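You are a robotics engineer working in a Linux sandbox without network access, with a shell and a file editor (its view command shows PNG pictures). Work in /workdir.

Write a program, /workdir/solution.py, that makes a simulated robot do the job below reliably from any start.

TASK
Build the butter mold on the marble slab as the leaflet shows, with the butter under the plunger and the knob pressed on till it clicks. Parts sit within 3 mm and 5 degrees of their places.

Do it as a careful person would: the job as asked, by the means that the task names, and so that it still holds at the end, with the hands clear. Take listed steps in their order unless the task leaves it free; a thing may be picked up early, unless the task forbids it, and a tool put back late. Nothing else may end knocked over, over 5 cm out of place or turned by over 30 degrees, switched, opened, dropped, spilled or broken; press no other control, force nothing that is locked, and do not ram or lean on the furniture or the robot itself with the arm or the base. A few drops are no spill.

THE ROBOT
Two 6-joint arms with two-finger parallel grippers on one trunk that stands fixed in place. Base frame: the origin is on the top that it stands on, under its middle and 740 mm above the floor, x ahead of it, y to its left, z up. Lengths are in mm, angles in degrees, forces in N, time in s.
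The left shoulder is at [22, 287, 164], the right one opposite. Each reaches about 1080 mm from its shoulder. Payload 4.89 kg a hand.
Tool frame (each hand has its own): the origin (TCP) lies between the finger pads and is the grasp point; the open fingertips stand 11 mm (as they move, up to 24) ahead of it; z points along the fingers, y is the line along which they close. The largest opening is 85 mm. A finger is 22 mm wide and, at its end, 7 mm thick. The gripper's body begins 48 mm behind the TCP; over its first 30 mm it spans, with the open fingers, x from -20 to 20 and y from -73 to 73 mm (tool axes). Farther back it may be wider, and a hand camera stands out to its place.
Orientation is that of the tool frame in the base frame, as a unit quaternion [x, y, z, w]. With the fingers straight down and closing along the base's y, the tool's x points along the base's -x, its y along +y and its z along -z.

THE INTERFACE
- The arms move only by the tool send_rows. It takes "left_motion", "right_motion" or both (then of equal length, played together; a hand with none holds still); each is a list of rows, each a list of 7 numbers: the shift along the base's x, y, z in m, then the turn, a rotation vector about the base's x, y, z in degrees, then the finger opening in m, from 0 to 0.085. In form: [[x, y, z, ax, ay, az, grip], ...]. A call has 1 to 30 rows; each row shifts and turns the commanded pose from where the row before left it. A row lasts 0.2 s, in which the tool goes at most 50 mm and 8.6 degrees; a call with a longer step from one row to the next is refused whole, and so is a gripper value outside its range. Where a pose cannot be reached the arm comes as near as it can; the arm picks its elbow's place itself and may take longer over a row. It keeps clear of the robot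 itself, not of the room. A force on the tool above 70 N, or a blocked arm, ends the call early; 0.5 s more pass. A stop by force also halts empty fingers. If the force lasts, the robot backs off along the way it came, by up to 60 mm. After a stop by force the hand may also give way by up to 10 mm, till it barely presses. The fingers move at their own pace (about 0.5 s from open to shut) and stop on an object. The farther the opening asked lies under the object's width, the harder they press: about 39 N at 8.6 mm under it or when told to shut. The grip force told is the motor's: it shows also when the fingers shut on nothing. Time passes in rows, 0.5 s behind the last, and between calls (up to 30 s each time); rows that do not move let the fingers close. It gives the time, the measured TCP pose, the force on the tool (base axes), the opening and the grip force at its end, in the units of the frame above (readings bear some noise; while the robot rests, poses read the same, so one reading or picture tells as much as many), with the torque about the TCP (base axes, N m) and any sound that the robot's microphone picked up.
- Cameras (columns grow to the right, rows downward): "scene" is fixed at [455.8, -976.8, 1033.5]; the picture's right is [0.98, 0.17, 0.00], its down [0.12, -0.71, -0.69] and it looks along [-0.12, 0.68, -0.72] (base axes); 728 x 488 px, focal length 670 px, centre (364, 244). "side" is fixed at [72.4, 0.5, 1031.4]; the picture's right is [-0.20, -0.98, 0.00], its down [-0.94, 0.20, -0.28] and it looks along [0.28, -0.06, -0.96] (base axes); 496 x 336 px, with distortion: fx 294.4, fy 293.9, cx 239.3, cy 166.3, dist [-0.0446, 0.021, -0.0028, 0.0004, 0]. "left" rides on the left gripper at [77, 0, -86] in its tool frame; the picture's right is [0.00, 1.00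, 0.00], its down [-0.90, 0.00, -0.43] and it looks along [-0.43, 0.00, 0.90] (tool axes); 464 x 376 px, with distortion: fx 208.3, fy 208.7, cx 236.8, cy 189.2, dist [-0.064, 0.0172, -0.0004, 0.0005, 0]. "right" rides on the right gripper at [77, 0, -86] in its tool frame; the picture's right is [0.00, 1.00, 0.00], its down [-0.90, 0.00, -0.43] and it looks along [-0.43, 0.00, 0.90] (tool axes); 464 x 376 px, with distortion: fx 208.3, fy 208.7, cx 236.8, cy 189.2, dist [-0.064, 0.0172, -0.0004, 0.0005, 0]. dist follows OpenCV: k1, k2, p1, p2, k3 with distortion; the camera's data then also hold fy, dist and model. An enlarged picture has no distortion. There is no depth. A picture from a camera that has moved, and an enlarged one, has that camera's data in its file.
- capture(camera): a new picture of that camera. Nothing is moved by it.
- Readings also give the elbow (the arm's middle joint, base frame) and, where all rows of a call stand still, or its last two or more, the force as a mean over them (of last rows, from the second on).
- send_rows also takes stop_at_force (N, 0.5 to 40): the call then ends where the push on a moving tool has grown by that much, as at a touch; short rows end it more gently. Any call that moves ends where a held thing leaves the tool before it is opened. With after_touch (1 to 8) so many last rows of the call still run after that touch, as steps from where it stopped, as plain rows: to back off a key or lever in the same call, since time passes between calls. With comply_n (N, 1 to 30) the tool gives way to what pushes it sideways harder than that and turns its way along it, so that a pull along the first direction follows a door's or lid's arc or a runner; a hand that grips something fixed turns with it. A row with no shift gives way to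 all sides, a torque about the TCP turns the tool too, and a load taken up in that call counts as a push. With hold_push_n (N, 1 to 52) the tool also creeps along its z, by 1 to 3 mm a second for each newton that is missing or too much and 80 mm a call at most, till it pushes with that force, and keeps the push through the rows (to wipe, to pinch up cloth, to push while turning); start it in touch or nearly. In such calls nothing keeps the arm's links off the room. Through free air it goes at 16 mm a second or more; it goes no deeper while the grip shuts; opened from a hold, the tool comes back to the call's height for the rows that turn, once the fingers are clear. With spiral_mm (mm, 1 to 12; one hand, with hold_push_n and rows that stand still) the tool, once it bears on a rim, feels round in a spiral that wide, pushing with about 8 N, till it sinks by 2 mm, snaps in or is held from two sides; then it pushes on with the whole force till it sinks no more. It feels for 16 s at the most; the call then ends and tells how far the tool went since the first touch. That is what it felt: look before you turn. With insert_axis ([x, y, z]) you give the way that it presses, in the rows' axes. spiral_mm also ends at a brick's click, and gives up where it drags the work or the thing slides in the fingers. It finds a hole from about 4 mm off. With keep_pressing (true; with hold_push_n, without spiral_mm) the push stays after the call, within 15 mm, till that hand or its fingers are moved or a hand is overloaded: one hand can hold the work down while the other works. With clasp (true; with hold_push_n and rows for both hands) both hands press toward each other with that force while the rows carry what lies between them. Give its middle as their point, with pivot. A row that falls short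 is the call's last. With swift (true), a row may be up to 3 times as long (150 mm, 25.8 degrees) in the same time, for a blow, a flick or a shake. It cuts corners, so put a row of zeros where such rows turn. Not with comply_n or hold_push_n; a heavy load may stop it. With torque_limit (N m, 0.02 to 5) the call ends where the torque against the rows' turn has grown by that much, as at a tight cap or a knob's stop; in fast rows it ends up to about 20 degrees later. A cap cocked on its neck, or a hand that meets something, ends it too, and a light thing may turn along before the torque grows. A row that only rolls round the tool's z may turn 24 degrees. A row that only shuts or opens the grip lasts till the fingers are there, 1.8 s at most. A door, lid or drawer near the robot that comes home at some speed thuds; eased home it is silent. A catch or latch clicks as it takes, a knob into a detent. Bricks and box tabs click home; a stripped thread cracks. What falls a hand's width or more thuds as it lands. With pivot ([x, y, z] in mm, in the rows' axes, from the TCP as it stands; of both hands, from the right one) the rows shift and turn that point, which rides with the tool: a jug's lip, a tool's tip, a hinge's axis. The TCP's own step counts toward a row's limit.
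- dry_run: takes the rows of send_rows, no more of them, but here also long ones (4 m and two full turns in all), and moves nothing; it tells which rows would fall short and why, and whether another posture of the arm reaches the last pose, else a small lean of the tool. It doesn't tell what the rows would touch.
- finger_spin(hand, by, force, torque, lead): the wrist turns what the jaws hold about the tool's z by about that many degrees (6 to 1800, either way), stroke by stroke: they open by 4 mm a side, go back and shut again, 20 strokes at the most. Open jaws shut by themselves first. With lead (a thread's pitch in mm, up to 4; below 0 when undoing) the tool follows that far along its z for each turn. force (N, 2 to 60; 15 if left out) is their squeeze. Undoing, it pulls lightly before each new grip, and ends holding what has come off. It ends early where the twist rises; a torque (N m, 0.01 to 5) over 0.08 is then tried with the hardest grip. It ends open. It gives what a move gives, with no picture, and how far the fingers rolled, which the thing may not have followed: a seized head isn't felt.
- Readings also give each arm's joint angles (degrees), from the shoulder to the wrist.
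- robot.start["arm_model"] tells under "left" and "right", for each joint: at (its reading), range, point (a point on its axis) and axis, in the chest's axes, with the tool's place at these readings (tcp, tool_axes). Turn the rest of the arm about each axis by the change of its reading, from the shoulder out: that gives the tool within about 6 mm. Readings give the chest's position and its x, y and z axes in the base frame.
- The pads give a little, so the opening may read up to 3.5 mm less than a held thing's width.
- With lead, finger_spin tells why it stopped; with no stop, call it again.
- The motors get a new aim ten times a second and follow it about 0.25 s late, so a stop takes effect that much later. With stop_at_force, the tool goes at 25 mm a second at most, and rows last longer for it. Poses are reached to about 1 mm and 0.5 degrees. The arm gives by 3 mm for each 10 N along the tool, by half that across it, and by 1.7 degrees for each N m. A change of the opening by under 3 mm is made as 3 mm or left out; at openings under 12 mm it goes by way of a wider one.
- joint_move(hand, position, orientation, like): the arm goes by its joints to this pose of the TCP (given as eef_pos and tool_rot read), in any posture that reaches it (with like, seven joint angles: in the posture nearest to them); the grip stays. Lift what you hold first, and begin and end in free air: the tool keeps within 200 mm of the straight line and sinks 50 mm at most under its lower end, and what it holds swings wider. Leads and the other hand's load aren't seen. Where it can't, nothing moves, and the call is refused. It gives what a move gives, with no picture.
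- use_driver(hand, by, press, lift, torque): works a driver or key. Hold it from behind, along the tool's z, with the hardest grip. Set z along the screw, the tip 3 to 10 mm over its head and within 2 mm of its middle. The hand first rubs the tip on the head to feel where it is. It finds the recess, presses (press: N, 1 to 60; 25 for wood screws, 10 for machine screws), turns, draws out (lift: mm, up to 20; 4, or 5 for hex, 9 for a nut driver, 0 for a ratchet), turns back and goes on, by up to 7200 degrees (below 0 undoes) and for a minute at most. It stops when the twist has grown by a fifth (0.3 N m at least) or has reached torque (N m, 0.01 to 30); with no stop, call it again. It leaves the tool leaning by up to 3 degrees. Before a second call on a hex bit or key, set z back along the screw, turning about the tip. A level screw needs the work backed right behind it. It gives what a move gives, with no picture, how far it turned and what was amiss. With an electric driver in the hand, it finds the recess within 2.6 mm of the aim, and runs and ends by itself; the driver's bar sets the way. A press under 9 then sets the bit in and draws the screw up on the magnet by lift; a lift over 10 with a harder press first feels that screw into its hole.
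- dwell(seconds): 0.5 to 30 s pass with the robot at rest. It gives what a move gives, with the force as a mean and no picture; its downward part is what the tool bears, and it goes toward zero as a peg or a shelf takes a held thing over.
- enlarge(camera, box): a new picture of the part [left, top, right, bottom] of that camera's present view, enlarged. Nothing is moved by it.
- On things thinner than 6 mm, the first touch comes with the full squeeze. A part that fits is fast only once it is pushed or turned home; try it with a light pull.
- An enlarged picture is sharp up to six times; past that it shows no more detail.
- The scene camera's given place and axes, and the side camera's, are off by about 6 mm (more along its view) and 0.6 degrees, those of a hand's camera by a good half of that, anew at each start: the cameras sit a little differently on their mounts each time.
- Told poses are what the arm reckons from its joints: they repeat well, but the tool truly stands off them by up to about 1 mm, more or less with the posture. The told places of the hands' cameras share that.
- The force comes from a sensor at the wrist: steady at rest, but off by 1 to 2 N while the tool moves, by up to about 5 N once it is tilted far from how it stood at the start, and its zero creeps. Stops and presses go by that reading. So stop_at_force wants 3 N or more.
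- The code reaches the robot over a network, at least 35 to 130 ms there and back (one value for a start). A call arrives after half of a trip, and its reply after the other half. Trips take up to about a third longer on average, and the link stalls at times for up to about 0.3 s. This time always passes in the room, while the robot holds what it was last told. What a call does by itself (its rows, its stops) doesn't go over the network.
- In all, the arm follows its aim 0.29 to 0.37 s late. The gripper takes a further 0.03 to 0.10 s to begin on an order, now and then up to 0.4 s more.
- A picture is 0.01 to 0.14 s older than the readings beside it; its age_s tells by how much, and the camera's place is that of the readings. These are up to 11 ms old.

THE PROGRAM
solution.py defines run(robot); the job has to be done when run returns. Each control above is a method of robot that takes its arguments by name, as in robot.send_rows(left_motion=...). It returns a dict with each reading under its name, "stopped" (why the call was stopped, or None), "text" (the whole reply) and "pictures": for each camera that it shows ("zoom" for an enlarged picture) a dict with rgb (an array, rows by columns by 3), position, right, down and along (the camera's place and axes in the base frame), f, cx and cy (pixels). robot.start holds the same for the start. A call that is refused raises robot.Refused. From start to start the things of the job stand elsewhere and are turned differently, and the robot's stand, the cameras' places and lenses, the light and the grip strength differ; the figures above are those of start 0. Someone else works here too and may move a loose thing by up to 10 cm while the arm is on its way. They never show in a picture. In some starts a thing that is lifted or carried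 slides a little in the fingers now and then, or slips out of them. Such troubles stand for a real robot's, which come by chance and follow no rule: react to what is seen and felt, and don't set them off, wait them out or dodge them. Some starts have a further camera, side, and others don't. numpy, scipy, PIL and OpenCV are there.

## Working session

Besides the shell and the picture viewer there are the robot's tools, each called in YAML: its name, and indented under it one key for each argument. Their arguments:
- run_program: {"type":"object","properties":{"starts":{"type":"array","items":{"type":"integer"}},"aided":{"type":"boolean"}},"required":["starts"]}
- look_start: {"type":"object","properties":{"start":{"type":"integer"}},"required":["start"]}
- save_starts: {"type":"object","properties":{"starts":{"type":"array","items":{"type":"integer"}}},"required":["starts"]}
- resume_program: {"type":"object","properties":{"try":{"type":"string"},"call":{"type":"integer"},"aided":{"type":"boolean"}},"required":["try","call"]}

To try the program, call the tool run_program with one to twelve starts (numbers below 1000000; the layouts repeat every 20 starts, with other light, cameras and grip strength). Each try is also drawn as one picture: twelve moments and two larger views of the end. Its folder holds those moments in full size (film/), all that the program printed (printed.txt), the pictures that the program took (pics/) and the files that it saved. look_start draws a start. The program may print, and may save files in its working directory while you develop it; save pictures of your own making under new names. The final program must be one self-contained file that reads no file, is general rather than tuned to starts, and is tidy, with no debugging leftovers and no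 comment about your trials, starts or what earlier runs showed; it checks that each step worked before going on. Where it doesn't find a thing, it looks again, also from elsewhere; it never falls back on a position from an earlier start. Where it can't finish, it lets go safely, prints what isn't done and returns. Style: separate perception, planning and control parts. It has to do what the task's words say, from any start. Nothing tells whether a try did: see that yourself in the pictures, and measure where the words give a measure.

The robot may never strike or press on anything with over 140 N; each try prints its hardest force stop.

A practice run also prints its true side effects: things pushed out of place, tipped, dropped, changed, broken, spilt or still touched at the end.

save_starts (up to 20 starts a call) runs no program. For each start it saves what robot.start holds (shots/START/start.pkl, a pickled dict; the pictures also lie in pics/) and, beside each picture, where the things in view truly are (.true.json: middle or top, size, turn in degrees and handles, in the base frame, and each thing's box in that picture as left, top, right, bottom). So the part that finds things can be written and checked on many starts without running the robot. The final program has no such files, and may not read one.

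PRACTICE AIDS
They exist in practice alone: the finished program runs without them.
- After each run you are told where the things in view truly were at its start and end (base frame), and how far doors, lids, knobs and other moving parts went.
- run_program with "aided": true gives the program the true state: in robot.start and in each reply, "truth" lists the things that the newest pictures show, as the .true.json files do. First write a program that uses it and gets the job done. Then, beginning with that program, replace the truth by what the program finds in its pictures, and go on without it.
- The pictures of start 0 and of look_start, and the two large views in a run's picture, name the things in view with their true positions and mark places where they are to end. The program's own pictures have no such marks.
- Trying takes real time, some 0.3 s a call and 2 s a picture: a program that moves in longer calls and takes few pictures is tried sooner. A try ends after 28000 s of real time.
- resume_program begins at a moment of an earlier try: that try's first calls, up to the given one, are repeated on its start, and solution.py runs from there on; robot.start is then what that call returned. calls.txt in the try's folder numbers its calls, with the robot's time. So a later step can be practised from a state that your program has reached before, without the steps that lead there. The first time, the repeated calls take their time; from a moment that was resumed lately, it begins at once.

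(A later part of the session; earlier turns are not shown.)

View /tmp/m.png

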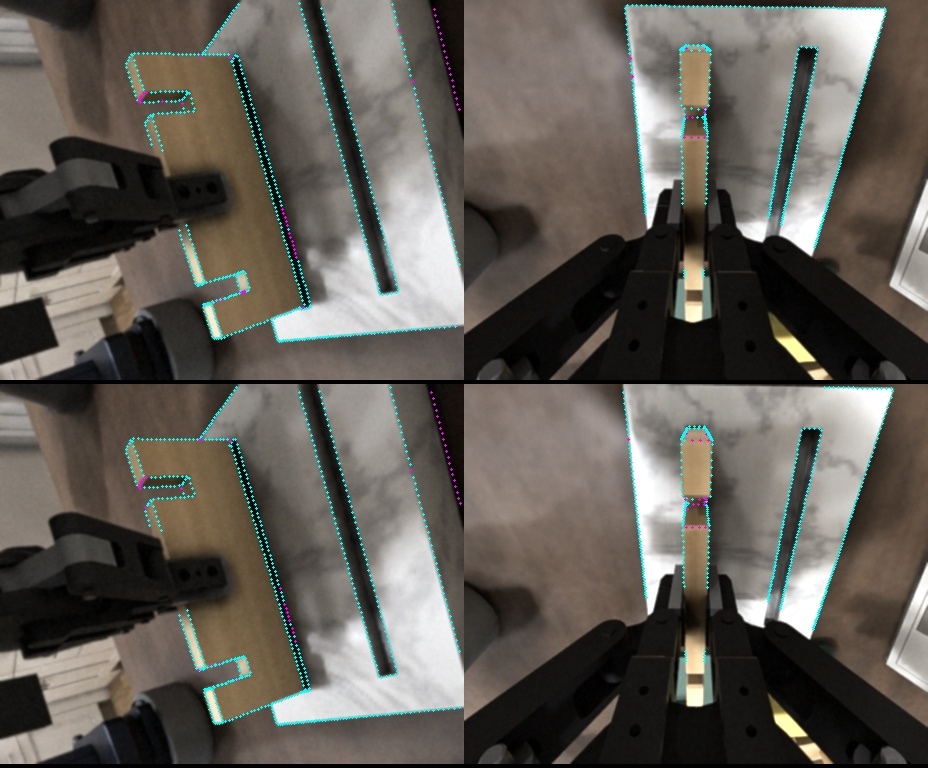

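```bash
cd /workdir; ls; wc -l src/*.py dev/*.py; cat build.sh res.sh; cat src/00_head.py src/10_models.py
```

```text
__pycache__
build.sh
dev
mont.py
pics
res.sh
runs
shots
solution.py
src
start0
summ.py
    93 src/00_head.py
   425 src/10_models.py
   400 src/20_perception.py
   453 src/30_planning.py
   103 src/40_control.py
   439 src/50_job.py
    52 dev/col0.py
    11 dev/col1.py
    85 dev/dbg.py
    25 dev/dims.py
    25 dev/dims2.py
    19 dev/dims3.py
     9 dev/ed.py
    43 dev/exp2.py
    14 dev/exp3.py
    16 dev/exp4.py
    20 dev/exp5.py
     9 dev/exp6.py
   103 dev/fit0.py
    45 dev/gather1.py
    39 dev/gather2.py
    31 dev/h.py
    71 dev/kin0.py
    23 dev/selfc.py
     6 dev/show.py
     7 dev/t1.py
     8 dev/t2.py
     6 dev/t3.py
    11 dev/t4.py
    18 dev/t5.py
    17 dev/t6.py
    13 dev/t7.py
    21 dev/t8.py
    20 dev/t9.py
  2680 total
#!/bin/bash
# usage: build.sh [extra files to append]
cd /workdir; cat src/[0-9]*.py "$@" > solution.py; python3 -m py_compile solution.py && wc -l solution.py
#!/bin/bash
# usage: res.sh RUN CALL [extras]: build a debug program that resumes from the saved state
cd /workdir; f=runs/$1/state_$2.pkl; shift; shift
python3 -c "print('\nRESUME =', repr(open('$f','rb').read()))" > /tmp/resume.py
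./build.sh /tmp/resume.py dev/dbg.py "$@"
"""Builds the butter mold on the marble slab, in the order of the leaflet.

Parts of this file:
  geometry    rigid poses
  models      the shapes of the parts, the fixtures and the gripper, and the leaflet's steps
  perception  finds things in the hand cameras' pictures by colour, then fits their edges
  planning    arm kinematics, collision checks, routes, viewpoints, grasps and regrasps
  control     moves, grips and pictures
  job         picks, places and checks each part, and recovers where something went wrong

Lengths are in mm, angles in degrees, forces in N. A pose is a 4 x 4 matrix.
"""
import contextlib
import functools
import itertools
from dataclasses import dataclass, field, replace

import cv2
import numpy as np
from scipy.spatial import ConvexHull
from scipy.spatial.transform import Rotation


class Trouble(Exception):
    """A step did not go as planned; it may be tried again after a fresh look."""


# ======================================================================================
# Geometry
# ======================================================================================

def pose(rotation=np.eye(3), position=(0, 0, 0)):
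    matrix = np.eye(4)
    matrix[:3, :3], matrix[:3, 3] = rotation, position
    return matrix


def shift(x, y, z):
    return pose(position=(x, y, z))


def turn(axis, degrees):
    return pose(Rotation.from_euler(axis, degrees, degrees=True).as_matrix())


def twist(six):
    """The pose of a shift and a rotation vector."""
    return pose(Rotation.from_rotvec(six[3:], degrees=True).as_matrix(), six[:3])


def untwist(matrix):
    return np.r_[matrix[:3, 3], Rotation.from_matrix(matrix[:3, :3]).as_rotvec(degrees=True)]


def inverse(matrix):
    return pose(matrix[:3, :3].T, -matrix[:3, :3].T @ matrix[:3, 3])


def apply(matrix, points):
    return np.asarray(points, float) @ matrix[:3, :3].T + matrix[:3, 3]


def length(vectors):
    return np.linalg.norm(vectors, axis=-1)


def unit(vectors):
    return vectors / np.maximum(length(vectors), 1e-9)[..., None]


def angle(a, b):
    return np.degrees(np.arccos(np.clip((unit(a) * unit(b)).sum(-1), -1, 1)))


def heading(matrix):
    return np.degrees(np.arctan2(matrix[1, 0], matrix[0, 0]))


def raised(matrix, height):
    return shift(0, 0, height) @ matrix


def line(start, end, step=8.0):
    """Poses from start to end; a degree of turn counts as three millimetres."""
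    change = untwist(inverse(start) @ end)
    count = int(np.ceil(max(length(change[:3]), 3 * length(change[3:]), 1e-3) / step))
    return np.array([start @ twist(change * part) for part in np.linspace(0, 1, count + 1)])


UP = np.array([0.0, 0.0, 1.0])
DOWN = turn("y", 180)


# ======================================================================================
# Models
# ======================================================================================

class Solid:
    """A convex piece of a shape."""

    def __init__(self, rings, colour=None):
        points = np.concatenate(rings)
        hull = ConvexHull(points)
        self.corners = points[hull.vertices]
        self.faces = points[hull.simplices]
        self.planes = np.unique(hull.equations.round(3), axis=0)
        self.low, self.high = points.min(0), points.max(0)
        self.colour = colour

    def inside(self):
        """Points well inside, on a grid."""
        counts = np.ceil((self.high - self.low) / 9).astype(int)
        axes = [low + (high - low) * (np.arange(n) + 0.5) / n
                for low, high, n in zip(self.low, self.high, counts)]
        grid = np.array(list(itertools.product(*axes)))
        return grid[self.distance(grid, 1) < -2]

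    def distance(self, points, horizon):
        """A lower bound of each point's distance, below zero inside."""
        result = length(points - points.clip(self.low, self.high))
        near = result < horizon
        by_planes = (points[near] @ self.planes[:, :3].T + self.planes[:, 3]).max(1)
        result[near] = np.where(result[near] > 0, np.maximum(result[near], by_planes), by_planes)
        return result

    def hides(self, points, eye, swell):
        """Which points have this solid, grown by swell, between them and the eye."""
        middle, rays = (self.low + self.high) / 2, eye - points
        near = length(np.cross(middle - points, unit(rays))) < length(self.high - middle) + 2
        height = points[near] @ self.planes[:, :3].T + self.planes[:, 3] - swell
        slope = rays[near] @ self.planes[:, :3].T
        crossing = -height / np.where(np.abs(slope) < 1e-9, 1e-9, slope)
        entering = slope <= -1e-9
        near[near] = (np.where(entering, crossing, 0).max(1).clip(min=0)
                      < np.where(entering, 1, crossing).min(1).clip(max=1))
        return near


@dataclass(eq=False)
class Grip:
    """A way to hold a part: the tool's pose in the part's frame."""
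    tool: np.ndarray
    width: float
    cost: float


class Shape:
    """A rigid body: convex solids that hide and collide, and the edges that pictures show.

    The rests are the ways in which it can lie on the table, the handiest one first.
    """

    def __init__(self, name, solids, edges=None, symmetries=(np.eye(4),), rests=(np.eye(4),),
                 grips=()):
        self.name, self.solids, self.colour = name, solids, solids[0].colour
        self.symmetries, self.rests, self.grips = np.array(symmetries), rests, grips
        self.corners = np.concatenate([solid.corners for solid in solids])
        self.centre = (self.corners.min(0) + self.corners.max(0)) / 2
        self.radius = length(self.corners - self.centre).max()
        if edges is not None:
            counts = np.maximum(1, (length(edges[:, 1] - edges[:, 0]) / 2.5).round()).astype(int)
            parts = np.concatenate([(np.arange(n) + 0.5) / n for n in counts])[:, None]
            start, end, self.left, self.right = np.repeat(edges, counts, 0).transpose(1, 0, 2)
            self.marks, self.tangents = start + parts * (end - start), unit(end - start)
            self.sharp = angle(self.left, self.right) > 42

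    def skin(self):
        """Points all over the surface, for collision checks."""
        points = []
        for a, b, c in np.concatenate([solid.faces for solid in self.solids]):
            n = int(max(length(b - a), length(c - a), length(c - b)) / 5) + 1
            i, j = np.array([(i, j) for i in range(n + 1) for j in range(n + 1 - i)]).T / n
            points.append(a + np.outer(i, b - a) + np.outer(j, c - a))
        points = np.concatenate([self.corners] + points)
        return points[np.unique(np.floor(points / 7), axis=0, return_index=True)[1]]

    def grounded(self, turned):
        """The pose with that turn, the middle over the origin and the lowest point at zero."""
        centred = turned @ shift(*-self.centre)
        return raised(centred, -apply(centred, self.corners)[:, 2].min())


@dataclass(eq=False)
class Thing:
    shape: Shape
    pose: np.ndarray = field(default_factory=lambda: np.eye(4))

    def __str__(self):
        return self.shape.name

    @property
    def centre(self):
        return apply(self.pose, self.shape.centre)

    @property
    def corners(self):
        return apply(self.pose, self.shape.corners)

    def distance(self, points, horizon):
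        """A lower bound of each point's distance; it is tight up to the horizon."""
        result = length(points - self.centre) - self.shape.radius
        near = result < horizon
        if near.any():
            local = apply(inverse(self.pose), points[near])
            result[near] = np.min([s.distance(local, horizon) for s in self.shape.solids], axis=0)
        return result

    def hides(self, points, eye, swell):
        hidden = length(np.cross(self.centre - points, unit(eye - points))) < self.shape.radius + 2
        if hidden.any():
            into = inverse(self.pose)
            local, eye = apply(into, points[hidden]), apply(into, eye)
            hidden[hidden] = np.any([s.hides(local, eye, swell) for s in self.shape.solids], axis=0)
        return hidden

    def nearest(self, wanted):
        """Of the poses that look like the wanted one, the one least turned from this thing's."""
        if self.shape is KNOB:
            (xx, xy), (yx, yy) = (inverse(wanted) @ self.pose)[:2, :2]
            return wanted @ turn("z", np.degrees(np.arctan2(yx - xy, xx + yy)))
        return max(wanted @ self.shape.symmetries,
                   key=lambda option: np.sum(option[:3, :3] * self.pose[:3, :3]))

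    def deviation(self, wanted):
        """How far the middle is from the wanted pose (mm) and how far it is turned (degrees)."""
        return (length(self.centre - apply(wanted, self.shape.centre)),
                length(untwist(inverse(self.nearest(wanted)) @ self.pose)[3:]))


def rectangle(size_x, size_y, radius=0.0, at=(0, 0)):
    corners = np.array([[1, 1], [-1, 1], [-1, -1], [1, -1]]) * (
        np.array([size_x, size_y]) / 2 - radius) + at
    if not radius:
        return corners
    arcs = np.radians(np.linspace(0, 90, 5) + 90 * np.arange(4)[:, None])
    return (corners[:, None] + radius * np.dstack([np.cos(arcs), np.sin(arcs)])).reshape(-1, 2)


def prism(outline, *heights):
    return [np.c_[outline, np.full(len(outline), z)] for z in heights]


def lathe(profile, x=0.0):
    arc = np.radians(np.arange(0, 360, 12))
    return [np.c_[x + r * np.cos(arc), r * np.sin(arc), np.full(len(arc), z)] for r, z in profile]


def block(xs, ys, zs):
    return [np.array(list(itertools.product(xs, ys, zs)), float)]


def plank(half_outline):
    """A board 10 mm thick, standing in the xz plane, from the right half of its outline."""
    x, z = np.array(half_outline + [(-x, z) for x, z in half_outline[::-1]], float).T
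    return [np.c_[x, np.full(len(x), y), z] for y in (5, -5)]


def edges_of(rings, hollow=False):
    """Edges of the surface through the rings: start, end and the normals of both faces."""
    rings = np.array(rings)
    onward = np.roll(rings, -1, 1)
    across = onward - rings
    walls = unit(np.cross(across[:-1] + across[1:], rings[1:] - rings[:-1])) * (-1 if hollow else 1)
    cap = np.broadcast_to(unit(np.cross(rings[0], onward[0]).sum(0)), rings[:1].shape)
    faces = np.concatenate([-cap, walls, cap])
    around = np.stack([rings, onward, faces[:-1], faces[1:]], 2)
    along = np.stack([rings[:-1], rings[1:], walls, np.roll(walls, 1, 1)], 2)
    return np.concatenate([around, along]).reshape(-1, 4, 3)


def fingertip_reach(opening):
    """How far the fingertips stand ahead of the TCP; the fingers swing on links of 57 mm."""
    return np.sqrt(57.1 ** 2 - (opening / 2 - 4.9) ** 2) - 32.4


def grips(width, point, depth, leans, frame=np.eye(4), cost=0.0):
    """Grips that close along the frame's y, come from its +z and end depth beyond the point."""
    return [Grip(shift(*point) @ frame @ turn("y", lean) @ DOWN @ turn("z", flip)
                 @ shift(0, 0, depth - fingertip_reach(width)), width, cost + abs(lean) / 10)
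            for lean in leans for flip in (0, 180)]


def spread(limit, step):
    return np.arange(-limit, limit + 1, step)


def half_turns(axes, centre=(0, 0, 0)):
    """The identity and the half turns about the given axes through the centre."""
    there = shift(*centre)
    return [np.eye(4)] + [there @ turn(axis, 180) @ inverse(there) for axis in axes]


def mirrored(some_grips, symmetries):
    return [Grip(same @ grip.tool, grip.width, grip.cost)
            for same in symmetries for grip in some_grips]


def board_grips(half_length, height, offsets):
    """By the faces from above; a fallen board also by its ends or across its height."""
    found = []
    for x in offsets:
        found += grips(10, (x, 0, height - 16), 16, spread(50, 10), cost=abs(x) / 8)
    spare = grips(10, (half_length - 12, 0, height / 2), 10, spread(60, 20), turn("y", 90), 8)
    for x in (0, half_length - 12):
        spare += grips(10, (x, 0, 12), 10, spread(60, 20), turn("y", 180), 8)
    for x in (0, half_length - 9, -half_length + 9, half_length / 2.5, -half_length / 2.5):
        spare += grips(height, (x, 0, height / 2), 3, spread(45, 15), turn("x", 90), 8)
    return found + mirrored(spare, half_turns("z"))


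def make_long_board():
    outline = plank([(75, 0), (75, 60), (55.5, 60), (55.5, 34), (44.5, 34), (44.5, 60)])
    pieces = [((-75, 75), (0, 34)), ((-44.5, 44.5), (0, 60)), ((55.5, 75), (0, 60)),
              ((-75, -55.5), (0, 60))]
    return Shape("long board", [Solid(block(xs, (-5, 5), zs), "light") for xs, zs in pieces],
                 edges_of(outline), half_turns("z"), BLOCK_RESTS,
                 board_grips(75, 60, (0, -20, 20)))


def make_short_board():
    outline = plank([(26.5, 0), (26.5, 26), (37.5, 26), (37.5, 0), (52, 0), (52, 52)])
    pieces = [((-52, 52), (26, 52)), ((-26.5, 26.5), (0, 52)), ((37.5, 52), (0, 52)),
              ((-52, -37.5), (0, 52))]
    peg = lathe([(4, 52), (4, 67), (3, 68)])
    solids = [Solid(block(xs, (-5, 5), zs), "dark") for xs, zs in pieces] + [Solid(peg, "light")]
    return Shape("short board", solids, np.r_[edges_of(outline), edges_of(peg)], half_turns("z"),
                 BLOCK_RESTS, board_grips(52, 52, (0, -8, 8)))


def make_butter():
    rounding = [(4 - 4 * np.sin(a), 4 - 4 * np.cos(a)) for a in np.radians([15, 45, 75, 90])]
    levels = rounding + [(inset, 30 - z) for inset, z in rounding[::-1]]
    rings = [prism(rectangle(84 - 2 * inset, 48 - 2 * inset, 4 - inset), z)[0]
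             for inset, z in levels]
    symmetries = half_turns("xyz", (0, 0, 15))
    ways = grips(48, (0, 0, 24), 7, (0,))
    for x in (-15, 0, 15):
        ways += grips(48, (x, 0, 24), 7, spread(30, 15), cost=1 + abs(x) / 10)
    ways += grips(48, (32, 0, 15), 8, spread(45, 15), turn("y", 90), 8)
    for x in (-28, 0, 28):
        ways += grips(30, (x, 14, 15), 8, spread(45, 15), turn("x", -90), 8)
    return Shape("butter", [Solid(rings, "butter")], edges_of(rings), symmetries, BLOCK_RESTS,
                 mirrored(ways, symmetries))


def make_plunger():
    pieces = [prism(rectangle(88, 52), 0, 11), lathe([(8, 11), (8, 55.5), (6.5, 57)]),
              lathe([(5, 57), (5, 65.5), (3.5, 67)])]
    ways = []
    for yaw in (0, 90, 45, 135):
        ways += grips(16, (0, 0, 42), 14, spread(105, 15), turn("z", yaw), 1.0 * (yaw % 90 > 0))
    for x in (-32, 0, 32):
        ways += grips(52, (x, 0, 5), 4, spread(45, 15), turn("y", 180), 10)
    for x in (-32, 32):
        ways += grips(52, (x, 0, 6), 4, spread(45, 15), cost=10)
        ways += grips(11, (x, 0, 5.5), 8, spread(45, 15), turn("y", 90 * np.sign(x))
                      @ turn("z", 90), 10)
    return Shape("plunger", [Solid(rings, "light") for rings in pieces],
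                 np.concatenate([edges_of(rings) for rings in pieces]), half_turns("z"),
                 [np.eye(4), turn("x", 108), turn("y", 125)], ways)


def make_yoke():
    body = prism(rectangle(132, 36, 8), 0, 12)
    holes = [lathe([(r, 0), (r, 12)], x) for r, x in ((8.9, 0), (4.65, -50), (4.65, 50))]
    symmetries = half_turns("xyz", (0, 0, 6))
    ways = []
    for x in (0, 12, 25, 38, 50):
        ways += grips(36, (x, 0, 6), 4, (0,), cost=x / 12)
        for lean in (-55, -45, -35, -25, -12, 12, 25, 35, 45, 55):
            corner = 9 * np.sin(np.radians(abs(lean)))
            ways += grips(36, (x, 0, 6), (4.5 - corner) / np.cos(np.radians(lean)), (lean,),
                          cost=1 + x / 12)
        ways += grips(12, (x, 8, 6), 8, spread(45, 15), turn("x", -90), 10)
    ways += grips(36, (54, 0, 6), 10, spread(20, 20), turn("y", 90), 10)
    return Shape("yoke", [Solid(body, "dark")],
                 np.concatenate([edges_of(body)] + [edges_of(hole, True) for hole in holes]),
                 symmetries, BLOCK_RESTS, mirrored(ways, symmetries))


def make_knob():
    head = lathe([(10.5, 12), (17.5, 16), (19, 22), (19, 27), (15, 33), (7, 36)])
    neck = lathe([(10.5, 0), (10.5, 12)])
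    socket = edges_of(lathe([(6.4, 0), (5.2, 1.2)]), True)[:30]
    symmetries = [turn("z", yaw) for yaw in range(0, 360, 15)]
    ways = grips(38, (0, 0, 24), 10, np.arange(-165, 181, 15))
    return Shape("knob", [Solid(head, "dark"), Solid(neck, "dark")],
                 np.r_[edges_of(head), edges_of(neck), socket], symmetries,
                 [np.eye(4), turn("x", 75), turn("x", 180)], mirrored(ways, symmetries[:12]))


def make_slab():
    body = prism(rectangle(190, 140), 0, 28)
    grooves = [edges_of(prism(rectangle(151.6, 11.2, at=(0, y)), 20, 28), True) for y in (-32, 32)]
    return Shape("slab", [Solid(body, "white")], np.concatenate([edges_of(body)] + grooves),
                 half_turns("z"))


def make_green_board(name, width, ribs, rib_top):
    pieces = [prism(rectangle(width, 230, 12), 0, 8)] + [prism(rib, 8, rib_top) for rib in ribs]
    return Shape(name, [Solid(rings, "green") for rings in pieces],
                 np.concatenate([edges_of(rings) for rings in pieces]))


@functools.lru_cache(maxsize=None)
def gripper(opening, with_housing=True):
    """The gripper in the tool frame; without its housing, what its own camera sees of it."""
    half, tip = opening / 2, fingertip_reach(opening)
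    knuckle_y, knuckle_z = 64 + opening / 9, -66 - opening / 5
    pieces = [block((-20, 20), (-26, 26), (-48,)) + block((-22, 22), (-43, 43), (-78, -100))]
    for side in (1, -1):
        pieces.append(block((-11, 11), (side * half, side * (half + 7.5)), (tip - 38, tip)))
        pieces.append(block((-9, 9), (side * (half + 2), side * (half + 14)), (tip - 42, tip - 6)))
        pieces.append(block((-14, 14), (side * (half + 2), side * (half + 22)), (tip - 39,))
                      + block((-19.5, 19.5), (side * (half + 1), side * (half + 16)), (tip - 47,))
                      + block((-19.5, 19.5), (side * 7, side * 20), (-88,))
                      + block((-14, 14), (side * knuckle_y,), (knuckle_z - 6, knuckle_z + 6)))
    if with_housing:
        pieces += [[ring[::3] for ring in lathe([(40, -150), (40, -97)])],
                   block((-58, -36), (-16, 16), (-122, -84)),
                   block((64, 103), (-16, 16), (-118, -79)),
                   block((36, 70), (-9, 9), (-124, -98))]
    return Shape("gripper", [Solid(rings) for rings in pieces])


@functools.lru_cache(maxsize=None)
def rod(radius, span):
    rings = lathe([(radius, -20), (radius, span + 20)])
    return Shape("link", [Solid([ring[::3] for ring in rings])])


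BLOCK_RESTS = (np.eye(4), turn("y", 90), turn("x", 90))
LONG, SHORT, BUTTER = make_long_board(), make_short_board(), make_butter()
PLUNGER, YOKE, KNOB, SLAB = make_plunger(), make_yoke(), make_knob(), make_slab()
TRAY = make_green_board("tray", 220, [rectangle(8, 60, at=(x, -70)) for x in (-30, 30)], 18)
RACK = make_green_board("rack", 200, [rectangle(60, 6, at=(0, y + side))
                                      for y in (-81, -27, 27, 81) for side in (-8.8, 8.8)], 20)
# The leaflet's frame lies in the middle of its front foot, with x toward the wall.
LEAFLET = Shape("leaflet", [Solid(block((-3, 196), (-215, 215), (0,))
                                  + block((145, 160), (-215, 215), (268,)))])
CAMERA_POST = Shape("camera post", [Solid(block((-120, 75), (-60, 60), (0, 150))),
                                    Solid(block((-400, 25), (-30, 30), (150,))
                                          + block((-400, -100), (-30, 30), (900,)))])
CAMERA = pose(Rotation.from_matrix(np.array([[0, 1, 0], [-0.902, 0, -0.431],
                                             [-0.431, 0, 0.902]]).T).as_matrix(), (77, 0, -86))


@dataclass(frozen=True, eq=False)
class Step:
    """A part and its place in the slab's frame.

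    It first engages entry above that place. The guides are points of earlier steps' parts,
    in the slab's frame, that it has to meet wherever they truly are.
    """
    name: str
    shape: Shape
    place: np.ndarray
    entry: float
    guides: tuple = ()


WALLS = ((0, (0, 32, 75)), (1, (0, -32, 75)), (2, (50, 0, 75)), (3, (-50, 0, 75)))
STEPS = (
    Step("first long board", LONG, shift(0, 32, 20), 8),
    Step("second long board", LONG, shift(0, -32, 20), 8),
    Step("first short board", SHORT, shift(50, 0, 28) @ turn("z", 90), 52,
         ((0, (50, 32, 70)), (1, (50, -32, 70)))),
    Step("second short board", SHORT, shift(-50, 0, 28) @ turn("z", 90), 52,
         ((0, (-50, 32, 70)), (1, (-50, -32, 70)))),
    Step("butter", BUTTER, shift(0, 0, 28), 52, WALLS),
    Step("plunger", PLUNGER, shift(0, 0, 58), 22, WALLS),
    Step("yoke", YOKE, shift(0, 0, 80), 45, ((2, (50, 0, 92)), (3, (-50, 0, 92)))),
    Step("knob", KNOB, shift(0, 0, 115), 10, ((5, (0, 0, 122)),)),
)


class Scene:
    """What is known of the table: the things on it, those lost from sight, and those built in."""

    def __init__(self):
        self.things = [Thing(CAMERA_POST)]
        self.lost, self.built = [], []
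        self.slab = Thing(SLAB)
        self.wall = 700.0

    @property
    def mold(self):
        return [self.slab] + self.built

    def loose(self, shape):
        return [thing for thing in self.things if thing.shape is shape and thing not in self.built]

    def lose(self, thing):
        self.things = [other for other in self.things if other is not thing]
        self.lost = [other for other in self.lost if other is not thing] + [thing]

    def regain(self, thing, place):
        self.lost.remove(thing)
        self.things.append(thing)
        thing.pose = place

    def seat(self, step):
        """The pose that the step's part has to take, given where its guides truly are."""
        wanted = self.slab.pose @ step.place
        if not step.guides:
            return wanted
        meant = apply(self.slab.pose, [point for _, point in step.guides])
        found = np.array([apply(self.built[index].pose @ inverse(self.built[index].nearest(
            self.slab.pose @ STEPS[index].place)), point)
            for (index, _), point in zip(step.guides, meant)])
        before, after = ((points - points.mean(0)) @ [1, 1j, 0] for points in (meant, found))
        yaw = np.angle(np.vdot(before, after), deg=True) if len(meant) == 2 else 0
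        return (shift(*found.mean(0)[:2], 0) @ turn("z", yaw) @ shift(*-meant.mean(0)[:2], 0)
                @ wanted)
```

```bash
cd /workdir; cat src/30_planning.py
```

```text
# ======================================================================================
# Planning
# ======================================================================================

HANDS = ("right", "left")
OTHER = {"right": "left", "left": "right"}
# The left arm is the mirror image of the right one.
MIRROR = {"right": np.array([1.0, 1.0, 1.0]), "left": np.array([1.0, -1.0, 1.0])}
SHOULDER = np.array([60.0, -420.0, 164.0])
UPPER_ARM, FOREARM, WRIST_SIDE, WRIST_AHEAD, HAND_LENGTH = 425, 392, 134, 100, 242
# Joint ranges, less a reserve and less the postures in which the wrist or the elbow is singular.
JOINT_RANGE = np.array([[-100, 120], [-85, 105], [15, 161], [-60, 267], [22, 158], [-170, 170]])
LINK_RADII = np.array([75, 60, 60, 50, 55, 38, 40, 40, 40])
ALL_LINKS = np.arange(9)
WIDE_OPEN = 85.0
SELF_MARGIN = 37
TRAVEL_MARGIN = 14
SLIDE_MARGIN = 12
TRAVEL_FLOOR = 62       # with the margin, this clears any loose part, wherever it has been put
HOME = {"right": shift(300, -250, 350) @ DOWN, "left": shift(300, 330, 350) @ DOWN}


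def joints_for(hand, tools):
    """Inverse kinematics in the arm's usual posture; NaN where a pose is out of reach."""
    x, _, z, tcp = (np.reshape(tools, (-1, 4, 4))[:, :3] * MIRROR[hand][:, None]).transpose(2, 0, 1)
    wrist = tcp - HAND_LENGTH * z - SHOULDER
    with np.errstate(invalid="ignore"):
        pan = np.arctan2(wrist[:, 1], wrist[:, 0]) - np.arcsin(WRIST_SIDE / length(wrist[:, :2]))
        out = np.c_[np.cos(pan), np.sin(pan), 0 * pan]
        side = np.cross(UP, out)
        ahead = unit(np.cross(z, side))
        far, high = ((wrist - WRIST_AHEAD * ahead) * out).sum(1), (wrist - WRIST_AHEAD * ahead) @ UP
        elbow = np.arccos((far ** 2 + high ** 2 - UPPER_ARM ** 2 - FOREARM ** 2)
                          / (2 * UPPER_ARM * FOREARM))
    lift = np.arctan2(far, high) - np.arctan2(FOREARM * np.sin(elbow),
                                              UPPER_ARM + FOREARM * np.cos(elbow))
    pitch = lift + elbow + np.arctan2(ahead @ UP, (ahead * out).sum(1))
    swing = np.radians(angle(z, side))
    roll = np.arctan2((np.cross(-ahead, x) * z).sum(1), -(ahead * x).sum(1))
    return np.degrees(np.c_[pan, lift, elbow, pitch, swing, roll])


def arm_at(hand, joints):
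    """Forward kinematics: the tool poses, and both ends of each link's capsule."""
    pan, lift, elbow, pitch, swing, roll = np.radians(np.reshape(joints, (-1, 6))).T[..., None]
    out = np.c_[np.cos(pan), np.sin(pan), 0 * pan]
    side = np.cross(UP, out)
    upper, fore, ahead = (np.sin(a) * out + np.cos(a) * UP
                          for a in (lift, lift + elbow, lift + elbow - pitch + np.pi / 2))
    z = np.cos(swing) * side - np.sin(swing) * np.cross(ahead, side)
    x = -np.cos(roll) * ahead - np.sin(roll) * np.cross(z, ahead)
    shoulder = SHOULDER + 0 * out
    bend = shoulder + UPPER_ARM * upper + 7 * side
    end = bend + FOREARM * fore
    wrist = end + (WRIST_SIDE - 7) * side + WRIST_AHEAD * ahead
    links = np.array([
        (shoulder - 160 * UP, shoulder - 100 * UP), (shoulder - 100 * UP, shoulder + 20 * UP),
        (shoulder + 38 * side, shoulder + 158 * side),
        (shoulder + 138 * side, shoulder + 138 * side + 400 * upper),
        (bend + 10 * side, bend + 140 * side), (bend, end), (end - 20 * side, end + 120 * side),
        (wrist - 110 * ahead, wrist + 10 * ahead), (wrist - 20 * z, wrist + 100 * z)])
    x, z, tcp = (vector * MIRROR[hand] for vector in (x, z, wrist + HAND_LENGTH * z))
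    tools = np.tile(np.eye(4), (len(x), 1, 1))
    tools[:, :3] = np.stack([x, np.cross(z, x), z, tcp], 2)
    return tools, links.transpose(2, 0, 1, 3) * MIRROR[hand]


def in_range(joints):
    return np.all((joints > JOINT_RANGE[:, 0]) & (joints < JOINT_RANGE[:, 1]), axis=-1)


def carried(tools, points):
    """The points of the tool frame at each of the tool poses."""
    return points @ tools[:, :3, :3].transpose(0, 2, 1) + tools[:, None, :3, 3]


def link_balls(links, which):
    """Balls that fill the chosen links: their centres and radii."""
    parts = np.linspace(0, 1, 9)[:, None]
    centres = links[:, which, None, 0] * (1 - parts) + links[:, which, None, 1] * parts
    return centres.reshape(len(links), -1, 3), np.repeat(LINK_RADII[which], len(parts))


def hand_balls(tools, opening):
    half, tip = opening / 2, fingertip_reach(opening)
    balls = np.array([(0, 0, -120, 42), (0, 0, -90, 42), (82, 0, -99, 20), (55, 0, -108, 16),
                      (0, 0, -55, 24), (-47, 0, -103, 16)]
                     + [ball for s in (1, -1) for ball in (
                         (0, s * (40 + half / 4), -58, 23), (0, s * (half + 10), tip - 38, 17),
                         (0, s * (half + 6), tip - 11, 12))])
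    return carried(tools, balls[:, :3]), balls[:, 3]


def joined(*groups):
    return np.concatenate([g[0] for g in groups], 1), np.concatenate([g[1] for g in groups])


def gap_to_links(balls, links, which):
    """For each posture, the least gap between the balls and the chosen links."""
    start = links[:, None, which, 0]
    axis = links[:, None, which, 1] - start
    offset = balls[0][:, :, None] - start
    along = ((offset * axis).sum(-1) / (axis * axis).sum(-1)).clip(0, 1)
    gaps = length(offset - along[..., None] * axis) - balls[1][:, None] - LINK_RADII[which]
    return gaps.min((1, 2))


def reachable(hand, tools, opening):
    """Which tool poses the arm can take without coming near itself."""
    joints = joints_for(hand, tools)
    good = in_range(joints)
    if good.any():
        tools, links = arm_at(hand, joints[good])
        fist = hand_balls(tools, opening)
        good[good] = np.minimum.reduce([
            gap_to_links(joined(link_balls(links, [6, 7, 8]), fist), links, [0, 1, 2, 3]),
            gap_to_links(link_balls(links, [5]), links, [0, 1, 2]),
            gap_to_links(fist, links, [5])]) > SELF_MARGIN
    return good


@dataclass
class Stance:
    """A hand's pose and opening, and the thing it holds with that thing's pose in the tool."""
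    hand: str
    tool: np.ndarray
    opening: float
    load: Thing = None
    hold: np.ndarray = field(default_factory=lambda: np.eye(4))

    def fingers(self, with_housing=True):
        return Thing(gripper(round(self.opening), with_housing), self.tool)

    def links(self):
        return arm_at(self.hand, joints_for(self.hand, self.tool))[1]

    def limbs(self, count):
        """The arm's first links as things that hide what lies behind them."""
        things = []
        for (start, end), radius in zip(self.links[0, :count], LINK_RADII):
            along = Rotation.align_vectors([end - start], [UP])[0].as_matrix()
            things.append(Thing(rod(radius, round(length(end - start))), pose(along, start)))
        return things


def resting(hand):
    return Stance(hand, HOME[hand], WIDE_OPEN)


def screens(stance, other):
    """The parts of the robot that may block the view of the stance's camera."""
    return [stance.fingers(with_housing=False), other.fingers()] + stance.limbs(6) + other.limbs(9)


class Space:
    """The free space of one arm among the things, beside the other arm in any of its stances."""

    def __init__(self, scene, stance, others, moved=None):
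        """Moved maps things to poses at which they are to be thought of instead."""
        self.stance, self.others, self.wall = stance, others, scene.wall
        self.things = [Thing(thing.shape, (moved or {}).get(thing, thing.pose))
                       for thing in scene.things if thing is not stance.load]
        self.things += [other.fingers() for other in others]

    def room(self, points, horizon, floor=0):
        """How far the points are from the floor, the wall and the things."""
        distances = [thing.distance(points, horizon) for thing in self.things]
        return np.min(distances + [points[:, 2] - floor, self.wall - points[:, 0]], axis=0)

    def clears(self, tools, skin, margin, floor):
        return all(self.room(carried(some, skin).reshape(-1, 3), margin + 1, floor).min() >= margin
                   for some in np.array_split(tools, len(tools) // 8 + 1))

    def fits(self, tools, margin, floor=0):
        """Whether the arm can take all these poses, the gripper keeping the margin."""
        hand, opening = self.stance.hand, self.stance.opening
        tools = np.reshape(tools, (-1, 4, 4))
        joints = joints_for(hand, tools)
        if not reachable(hand, tools, opening).all() or np.any(abs(np.diff(joints, axis=0)) > 30):
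            return False
        links = arm_at(hand, joints)[1]
        arm = link_balls(links, ALL_LINKS[2:])
        limb = joined(arm, hand_balls(tools, opening))
        for other in self.others:
            fist = hand_balls(other.tool[None], other.opening)
            if min(gap_to_links(limb, other.links, ALL_LINKS).min(),
                   gap_to_links(fist, links, ALL_LINKS).min()) < SELF_MARGIN:
                return False
        if np.any(self.room(arm[0].reshape(-1, 3), 80) < np.tile(arm[1], len(tools)) + 18):
            return False
        return self.clears(tools, gripper(round(opening)).skin, margin, floor)

    def is_open(self, tools, margin=TRAVEL_MARGIN):
        """Whether hand and load can travel through these poses, high over all loose parts."""
        tools, stance = np.reshape(tools, (-1, 4, 4)), self.stance
        if not self.fits(tools, margin, TRAVEL_FLOOR):
            return False
        if stance.load is None:
            return True
        skin = apply(stance.hold, stance.load.shape.skin)
        balls = carried(tools, skin[::5]), np.zeros(len(skin[::5]))
        own = arm_at(stance.hand, joints_for(stance.hand, tools))[1]
        gaps = [gap_to_links(balls, other.links, ALL_LINKS).min() for other in self.others]
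        return (min(gap_to_links(balls, own, ALL_LINKS[:7]).min(), *gaps) > 15
                and self.clears(tools, skin, margin + SLIDE_MARGIN, TRAVEL_FLOOR - SLIDE_MARGIN))

    def leg(self, start, end):
        """A free way between two poses: straight if it can be, else along the joints."""
        hand = self.stance.hand
        first, last = joints_for(hand, [start, end])
        count = int(max(abs(last - first).max() / 2.5, length(end[:3, 3] - start[:3, 3]) / 15)) + 2
        parts = np.linspace(0, 1, count)[:, None]
        by_joints = arm_at(hand, first + (last - first) * parts)[0]
        straight = by_joints.copy()
        straight[:, :3, 3] = start[:3, 3] + (end[:3, 3] - start[:3, 3]) * parts
        for way in (straight, by_joints):
            if self.is_open(way[1:], TRAVEL_MARGIN - 4):
                return way
        return None

    def route(self, goal):
        """A list of legs to the goal, or None."""
        hand, start = self.stance.hand, self.stance.tool
        if not self.is_open(goal, TRAVEL_MARGIN - 4):
            return None
        detours = [[]]
        for rise in (40, 90, 150):
            top = max(start[2, 3], goal[2, 3]) + rise - 40
            over = [raised(end, max(top - end[2, 3], rise / 2)) for end in (start, goal)]
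            detours += [over[:1], over[1:], over]
        chance = np.random.default_rng(0)
        middle = joints_for(hand, [start, goal]).mean(0)
        nearby = arm_at(hand, middle + chance.normal(size=(60, 6)) * [18, 15, 18, 20, 15, 10])[0]
        detours += [[HOME[hand]], [raised(start, 60), HOME[hand]]] + [[via] for via in nearby]
        detours += [[raised(start, 60), via, raised(goal, 60)] for via in nearby]
        for vias in detours:
            if not all(self.is_open(via) for via in vias):
                continue
            stops = [start, *vias, goal]
            legs = list(itertools.takewhile(lambda way: way is not None,
                                            map(self.leg, stops, stops[1:])))
            if len(legs) == len(stops) - 1:
                return legs
        return None

    def way_out(self, directions, least, margin):
        """Where a straight way, along the first direction that does, is in the open; or None."""
        for direction in directions:
            ends = (shift(*(distance * direction)) @ self.stance.tool
                    for distance in range(least, least + 150, 12))
            end = next((end for end in ends if self.is_open(end)), None)
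            if end is not None and self.fits(line(self.stance.tool, end), margin):
                return end
        return None

    def sees(self, tool, points):
        """The share of the points that nothing hides from the camera at this tool pose."""
        robot = screens(Stance(self.stance.hand, tool, self.stance.opening), self.others[0])
        return 1 - np.any([thing.hides(points, (tool @ CAMERA)[:3, 3], -0.5)
                           for thing in self.things + robot], axis=0).mean()


def bearing(azimuth, slant):
    """The direction that leans by slant from straight up toward the azimuth."""
    return (turn("z", azimuth) @ turn("y", slant))[:3, 2]


def viewpoints(target, direction, distance):
    """Tool poses whose camera looks at the target from that direction, past the fingers."""
    toward = Rotation.align_vectors([direction], [UP])[0].as_matrix()
    aim = pose(toward, target + distance * direction)
    return np.array([aim @ turn("z", roll) @ DOWN @ turn("y", dip) @ shift(*-CAMERA[:3, 3])
                     for dip in (8, 0) for roll in range(0, 360, 30)])


def sides_to_inspect(earlier):
    """Options for a view of a lying part, from another side than the earlier directions."""
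    sides = [(slant, bearing(azimuth, slant)) for azimuth in range(0, 360, 30) for slant in (17, 32)]
    return [(abs(slant - 32) / 20 + sum(max(0, 45 - angle(side, seen)) for seen in earlier) / 8,
             side, 250) for slant, side in sides]


def sides_to_observe(closing):
    """Options for a flat view of a part in the other hand, whose fingers close along that line."""
    return [(abs(slant - 55) / 15 + 1 - abs(bearing(azimuth, 90) @ closing) + farther / 40,
             bearing(azimuth, slant), 260 + farther)
            for azimuth in range(0, 360, 20) for slant in (40, 55, 65) for farther in (0, 60)]


def plan_view(space, target, options, watch=None):
    """A route to the best viewpoint among options of (cost, direction, distance), or None.

    The points to watch should be in plain sight, and a short way for the joints is preferred.
    """
    stance = space.stance
    watch = target[None] if watch is None else watch
    tools = np.concatenate([viewpoints(target, *option[1:]) for option in options])
    costs = np.repeat([option[0] for option in options], len(tools) // len(options))
    travel = abs(joints_for(stance.hand, tools) - joints_for(stance.hand, stance.tool))
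    costs = costs + travel @ [1, 1, 1, 1, 1, 0.5] / 150 + angle(tools[:, :3, 2], -UP) / 60
    usable = np.flatnonzero(in_range(joints_for(stance.hand, tools)))
    usable = usable[reachable(stance.hand, tools[usable], stance.opening)]
    ranked = []
    for index in usable[np.argsort(costs[usable])][:400]:
        if len(ranked) >= 4 and costs[index] > sorted(ranked)[0][0]:
            break
        if space.is_open(tools[index]):
            ranked.append((costs[index] + 8 * (1 - space.sees(tools[index], watch)), index))
    for _, index in sorted(ranked)[:6]:
        legs = space.route(tools[index])
        if legs:
            return legs
    return None


@dataclass
class Access:
    """How a hand comes at a part, to take it or to leave it.

    With the fingers at the opening, it moves straight between outside and the tool pose;
    with the part in its fingers, straight between the tool pose and above.
    """
    tool: np.ndarray
    opening: float
    outside: np.ndarray
    above: np.ndarray


def access(scene, stance, part_pose, rise, margin):
    """The access to the stance's load at that pose, with the other hand at home; or None."""
    tool, other = part_pose @ inverse(stance.hold), resting(OTHER[stance.hand])
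    for play in (20, 13, 8):
        opening = min(stance.opening + play, WIDE_OPEN)
        empty = Space(scene, Stance(stance.hand, tool, opening), [other], {stance.load: part_pose})
        if empty.fits(tool, margin):
            outside = empty.way_out((-tool[:3, 2], UP), 45, margin)
            above = Space(scene, replace(stance, tool=tool), [other]).way_out([UP], rise, margin)
            if outside is not None and above is not None:
                return Access(tool, opening, outside, above)
    return None


def strain(hand, tools):
    """A cost for each tool pose: it grows with the lean and near the ends of the joints' ranges."""
    joints, lean = joints_for(hand, tools), angle(tools[:, :3, 2], -UP)
    reserve = np.minimum(joints - JOINT_RANGE[:, 0], JOINT_RANGE[:, 1] - joints).min(1)
    cost = lean / 30 + (20 - reserve).clip(min=0) / 6 + abs(joints[:, 5]) / 300
    usable = in_range(joints) & (lean < 95)
    usable[usable] = reachable(hand, tools[usable], 40)
    return np.where(usable, cost, np.inf)


@dataclass
class Goal:
    """The poses of which a part is to get one, on a straight way down from entry above it.

    The fingers stay above the brim; where they have to, they let the part fall the rest.
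    """
    poses: np.ndarray
    entry: float
    brim: float = 0.0
    step: Step = None

    def release(self, target, stance):
        fingers = [solid.corners for solid in gripper(round(stance.opening)).solids]
        lowest = apply(target @ inverse(stance.hold), np.concatenate(fingers))[:, 2].min()
        return raised(target, max(0, self.brim - lowest))


def seating(scene, step):
    seat = scene.seat(step)
    brim = seat[2, 3] + step.entry + 2 if step.shape is BUTTER else 0
    return Goal(seat @ step.shape.symmetries, step.entry, brim, step)


def free_spots(scene, part):
    """The roomiest spots on the table and the tray that lie apart and near the slab."""
    spots = [(x, y, 0) for x in range(160, 480, 20) for y in range(-380, 400, 20)]
    for tray in scene.loose(TRAY):
        spots += list(apply(tray.pose, [(x, y, 8) for x in (-40, 0, 40) for y in (10, 40)]))
    spots = np.array(spots, float)
    room = np.min([thing.distance(spots + 2 * UP, 150) for thing in scene.things
                   if thing is not part and thing.shape is not TRAY], axis=0)
    for tray in scene.loose(TRAY):
        room = np.where(spots[:, 2] < 4, np.minimum(room, tray.distance(spots, 150)), room)
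    chosen = []
    for index in np.argsort(length(spots - scene.slab.centre) / 8 - room.clip(max=110)):
        if room[index] > 35 and all(length(spots[index] - spot) > 70 for spot in chosen):
            chosen.append(spots[index])
    return chosen[:7]


def parking(scene, part, rest):
    """The goal of laying the part down on a free spot, in that way of resting."""
    shape, others = part.shape, [thing for thing in scene.things if thing is not part]
    lying = [shift(*spot) @ turn("z", yaw) @ shape.grounded(rest)
             for spot in free_spots(scene, part) for yaw in range(0, 360, 30)]
    clear = [place for place in lying if all(
        thing.distance(apply(raised(place, 9), shape.skin), 9).min() > 8 for thing in others)]
    return Goal((np.reshape(clear, (-1, 1, 4, 4)) @ shape.symmetries).reshape(-1, 4, 4), 5)


def plan_placing(scene, stance, goal):
    """For the part in the hand: the cheapest of the goal's poses and its access; or None."""
    costs = strain(stance.hand, goal.poses @ inverse(stance.hold))
    for index in np.argsort(costs)[:min(12, np.isfinite(costs).sum())]:
        target = goal.poses[index]
        way = access(scene, stance, goal.release(target, stance), round(goal.entry) + 20, 0.8)
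        if way:
            return target, way
    return None


def plan_pick(scene, parts, goal):
    """The cheapest grip with which a hand can take one of the parts and bring it to the goal."""
    options = []
    for hand, part in itertools.product(HANDS, parts):
        taking = strain(hand, part.pose @ np.array([grip.tool for grip in part.shape.grips]))
        for cost, grip in zip(taking, part.shape.grips):
            tool = part.pose @ grip.tool
            if np.isfinite(cost) and apply(tool, gripper(grip.width).corners)[:, 2].min() > 0:
                cost += grip.cost + length(part.centre - HOME[hand][:3, 3]) / 200
                cost += strain(hand, goal.poses @ grip.tool).min(initial=np.inf)
                options.append((cost, Stance(hand, tool, grip.width, part, inverse(grip.tool))))
    options = sorted((option for option in options if np.isfinite(option[0])), key=lambda o: o[0])
    for margin, (_, stance) in itertools.product((3.0, 1.0), options[:120]):
        way = access(scene, stance, stance.load.pose, 30, margin)
        if way and plan_placing(scene, stance, goal):
            return stance, way
    return None


def plan_press(scene, point):
    """The hand and the upright tool pose with which shut fingertips stand on the point."""
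    tools = np.array([shift(*point) @ turn("z", yaw) @ DOWN @ shift(0, 0, -fingertip_reach(0))
                      for yaw in range(0, 360, 15)])
    costs = {(hand, index): cost for hand in HANDS
             for index, cost in enumerate(strain(hand, tools)) if np.isfinite(cost)}
    for hand, index in sorted(costs, key=costs.get):
        space = Space(scene, Stance(hand, tools[index], 0), [resting(OTHER[hand])])
        above = space.way_out([UP], 20, -3)
        if above is not None:
            return hand, tools[index], above
    return None


def goals_for(scene, step, part):
    """The part's seat; failing that, places from which it can be taken with another grip."""
    yield seating(scene, step)
    for rest in step.shape.rests:
        yield parking(scene, part, rest)
```

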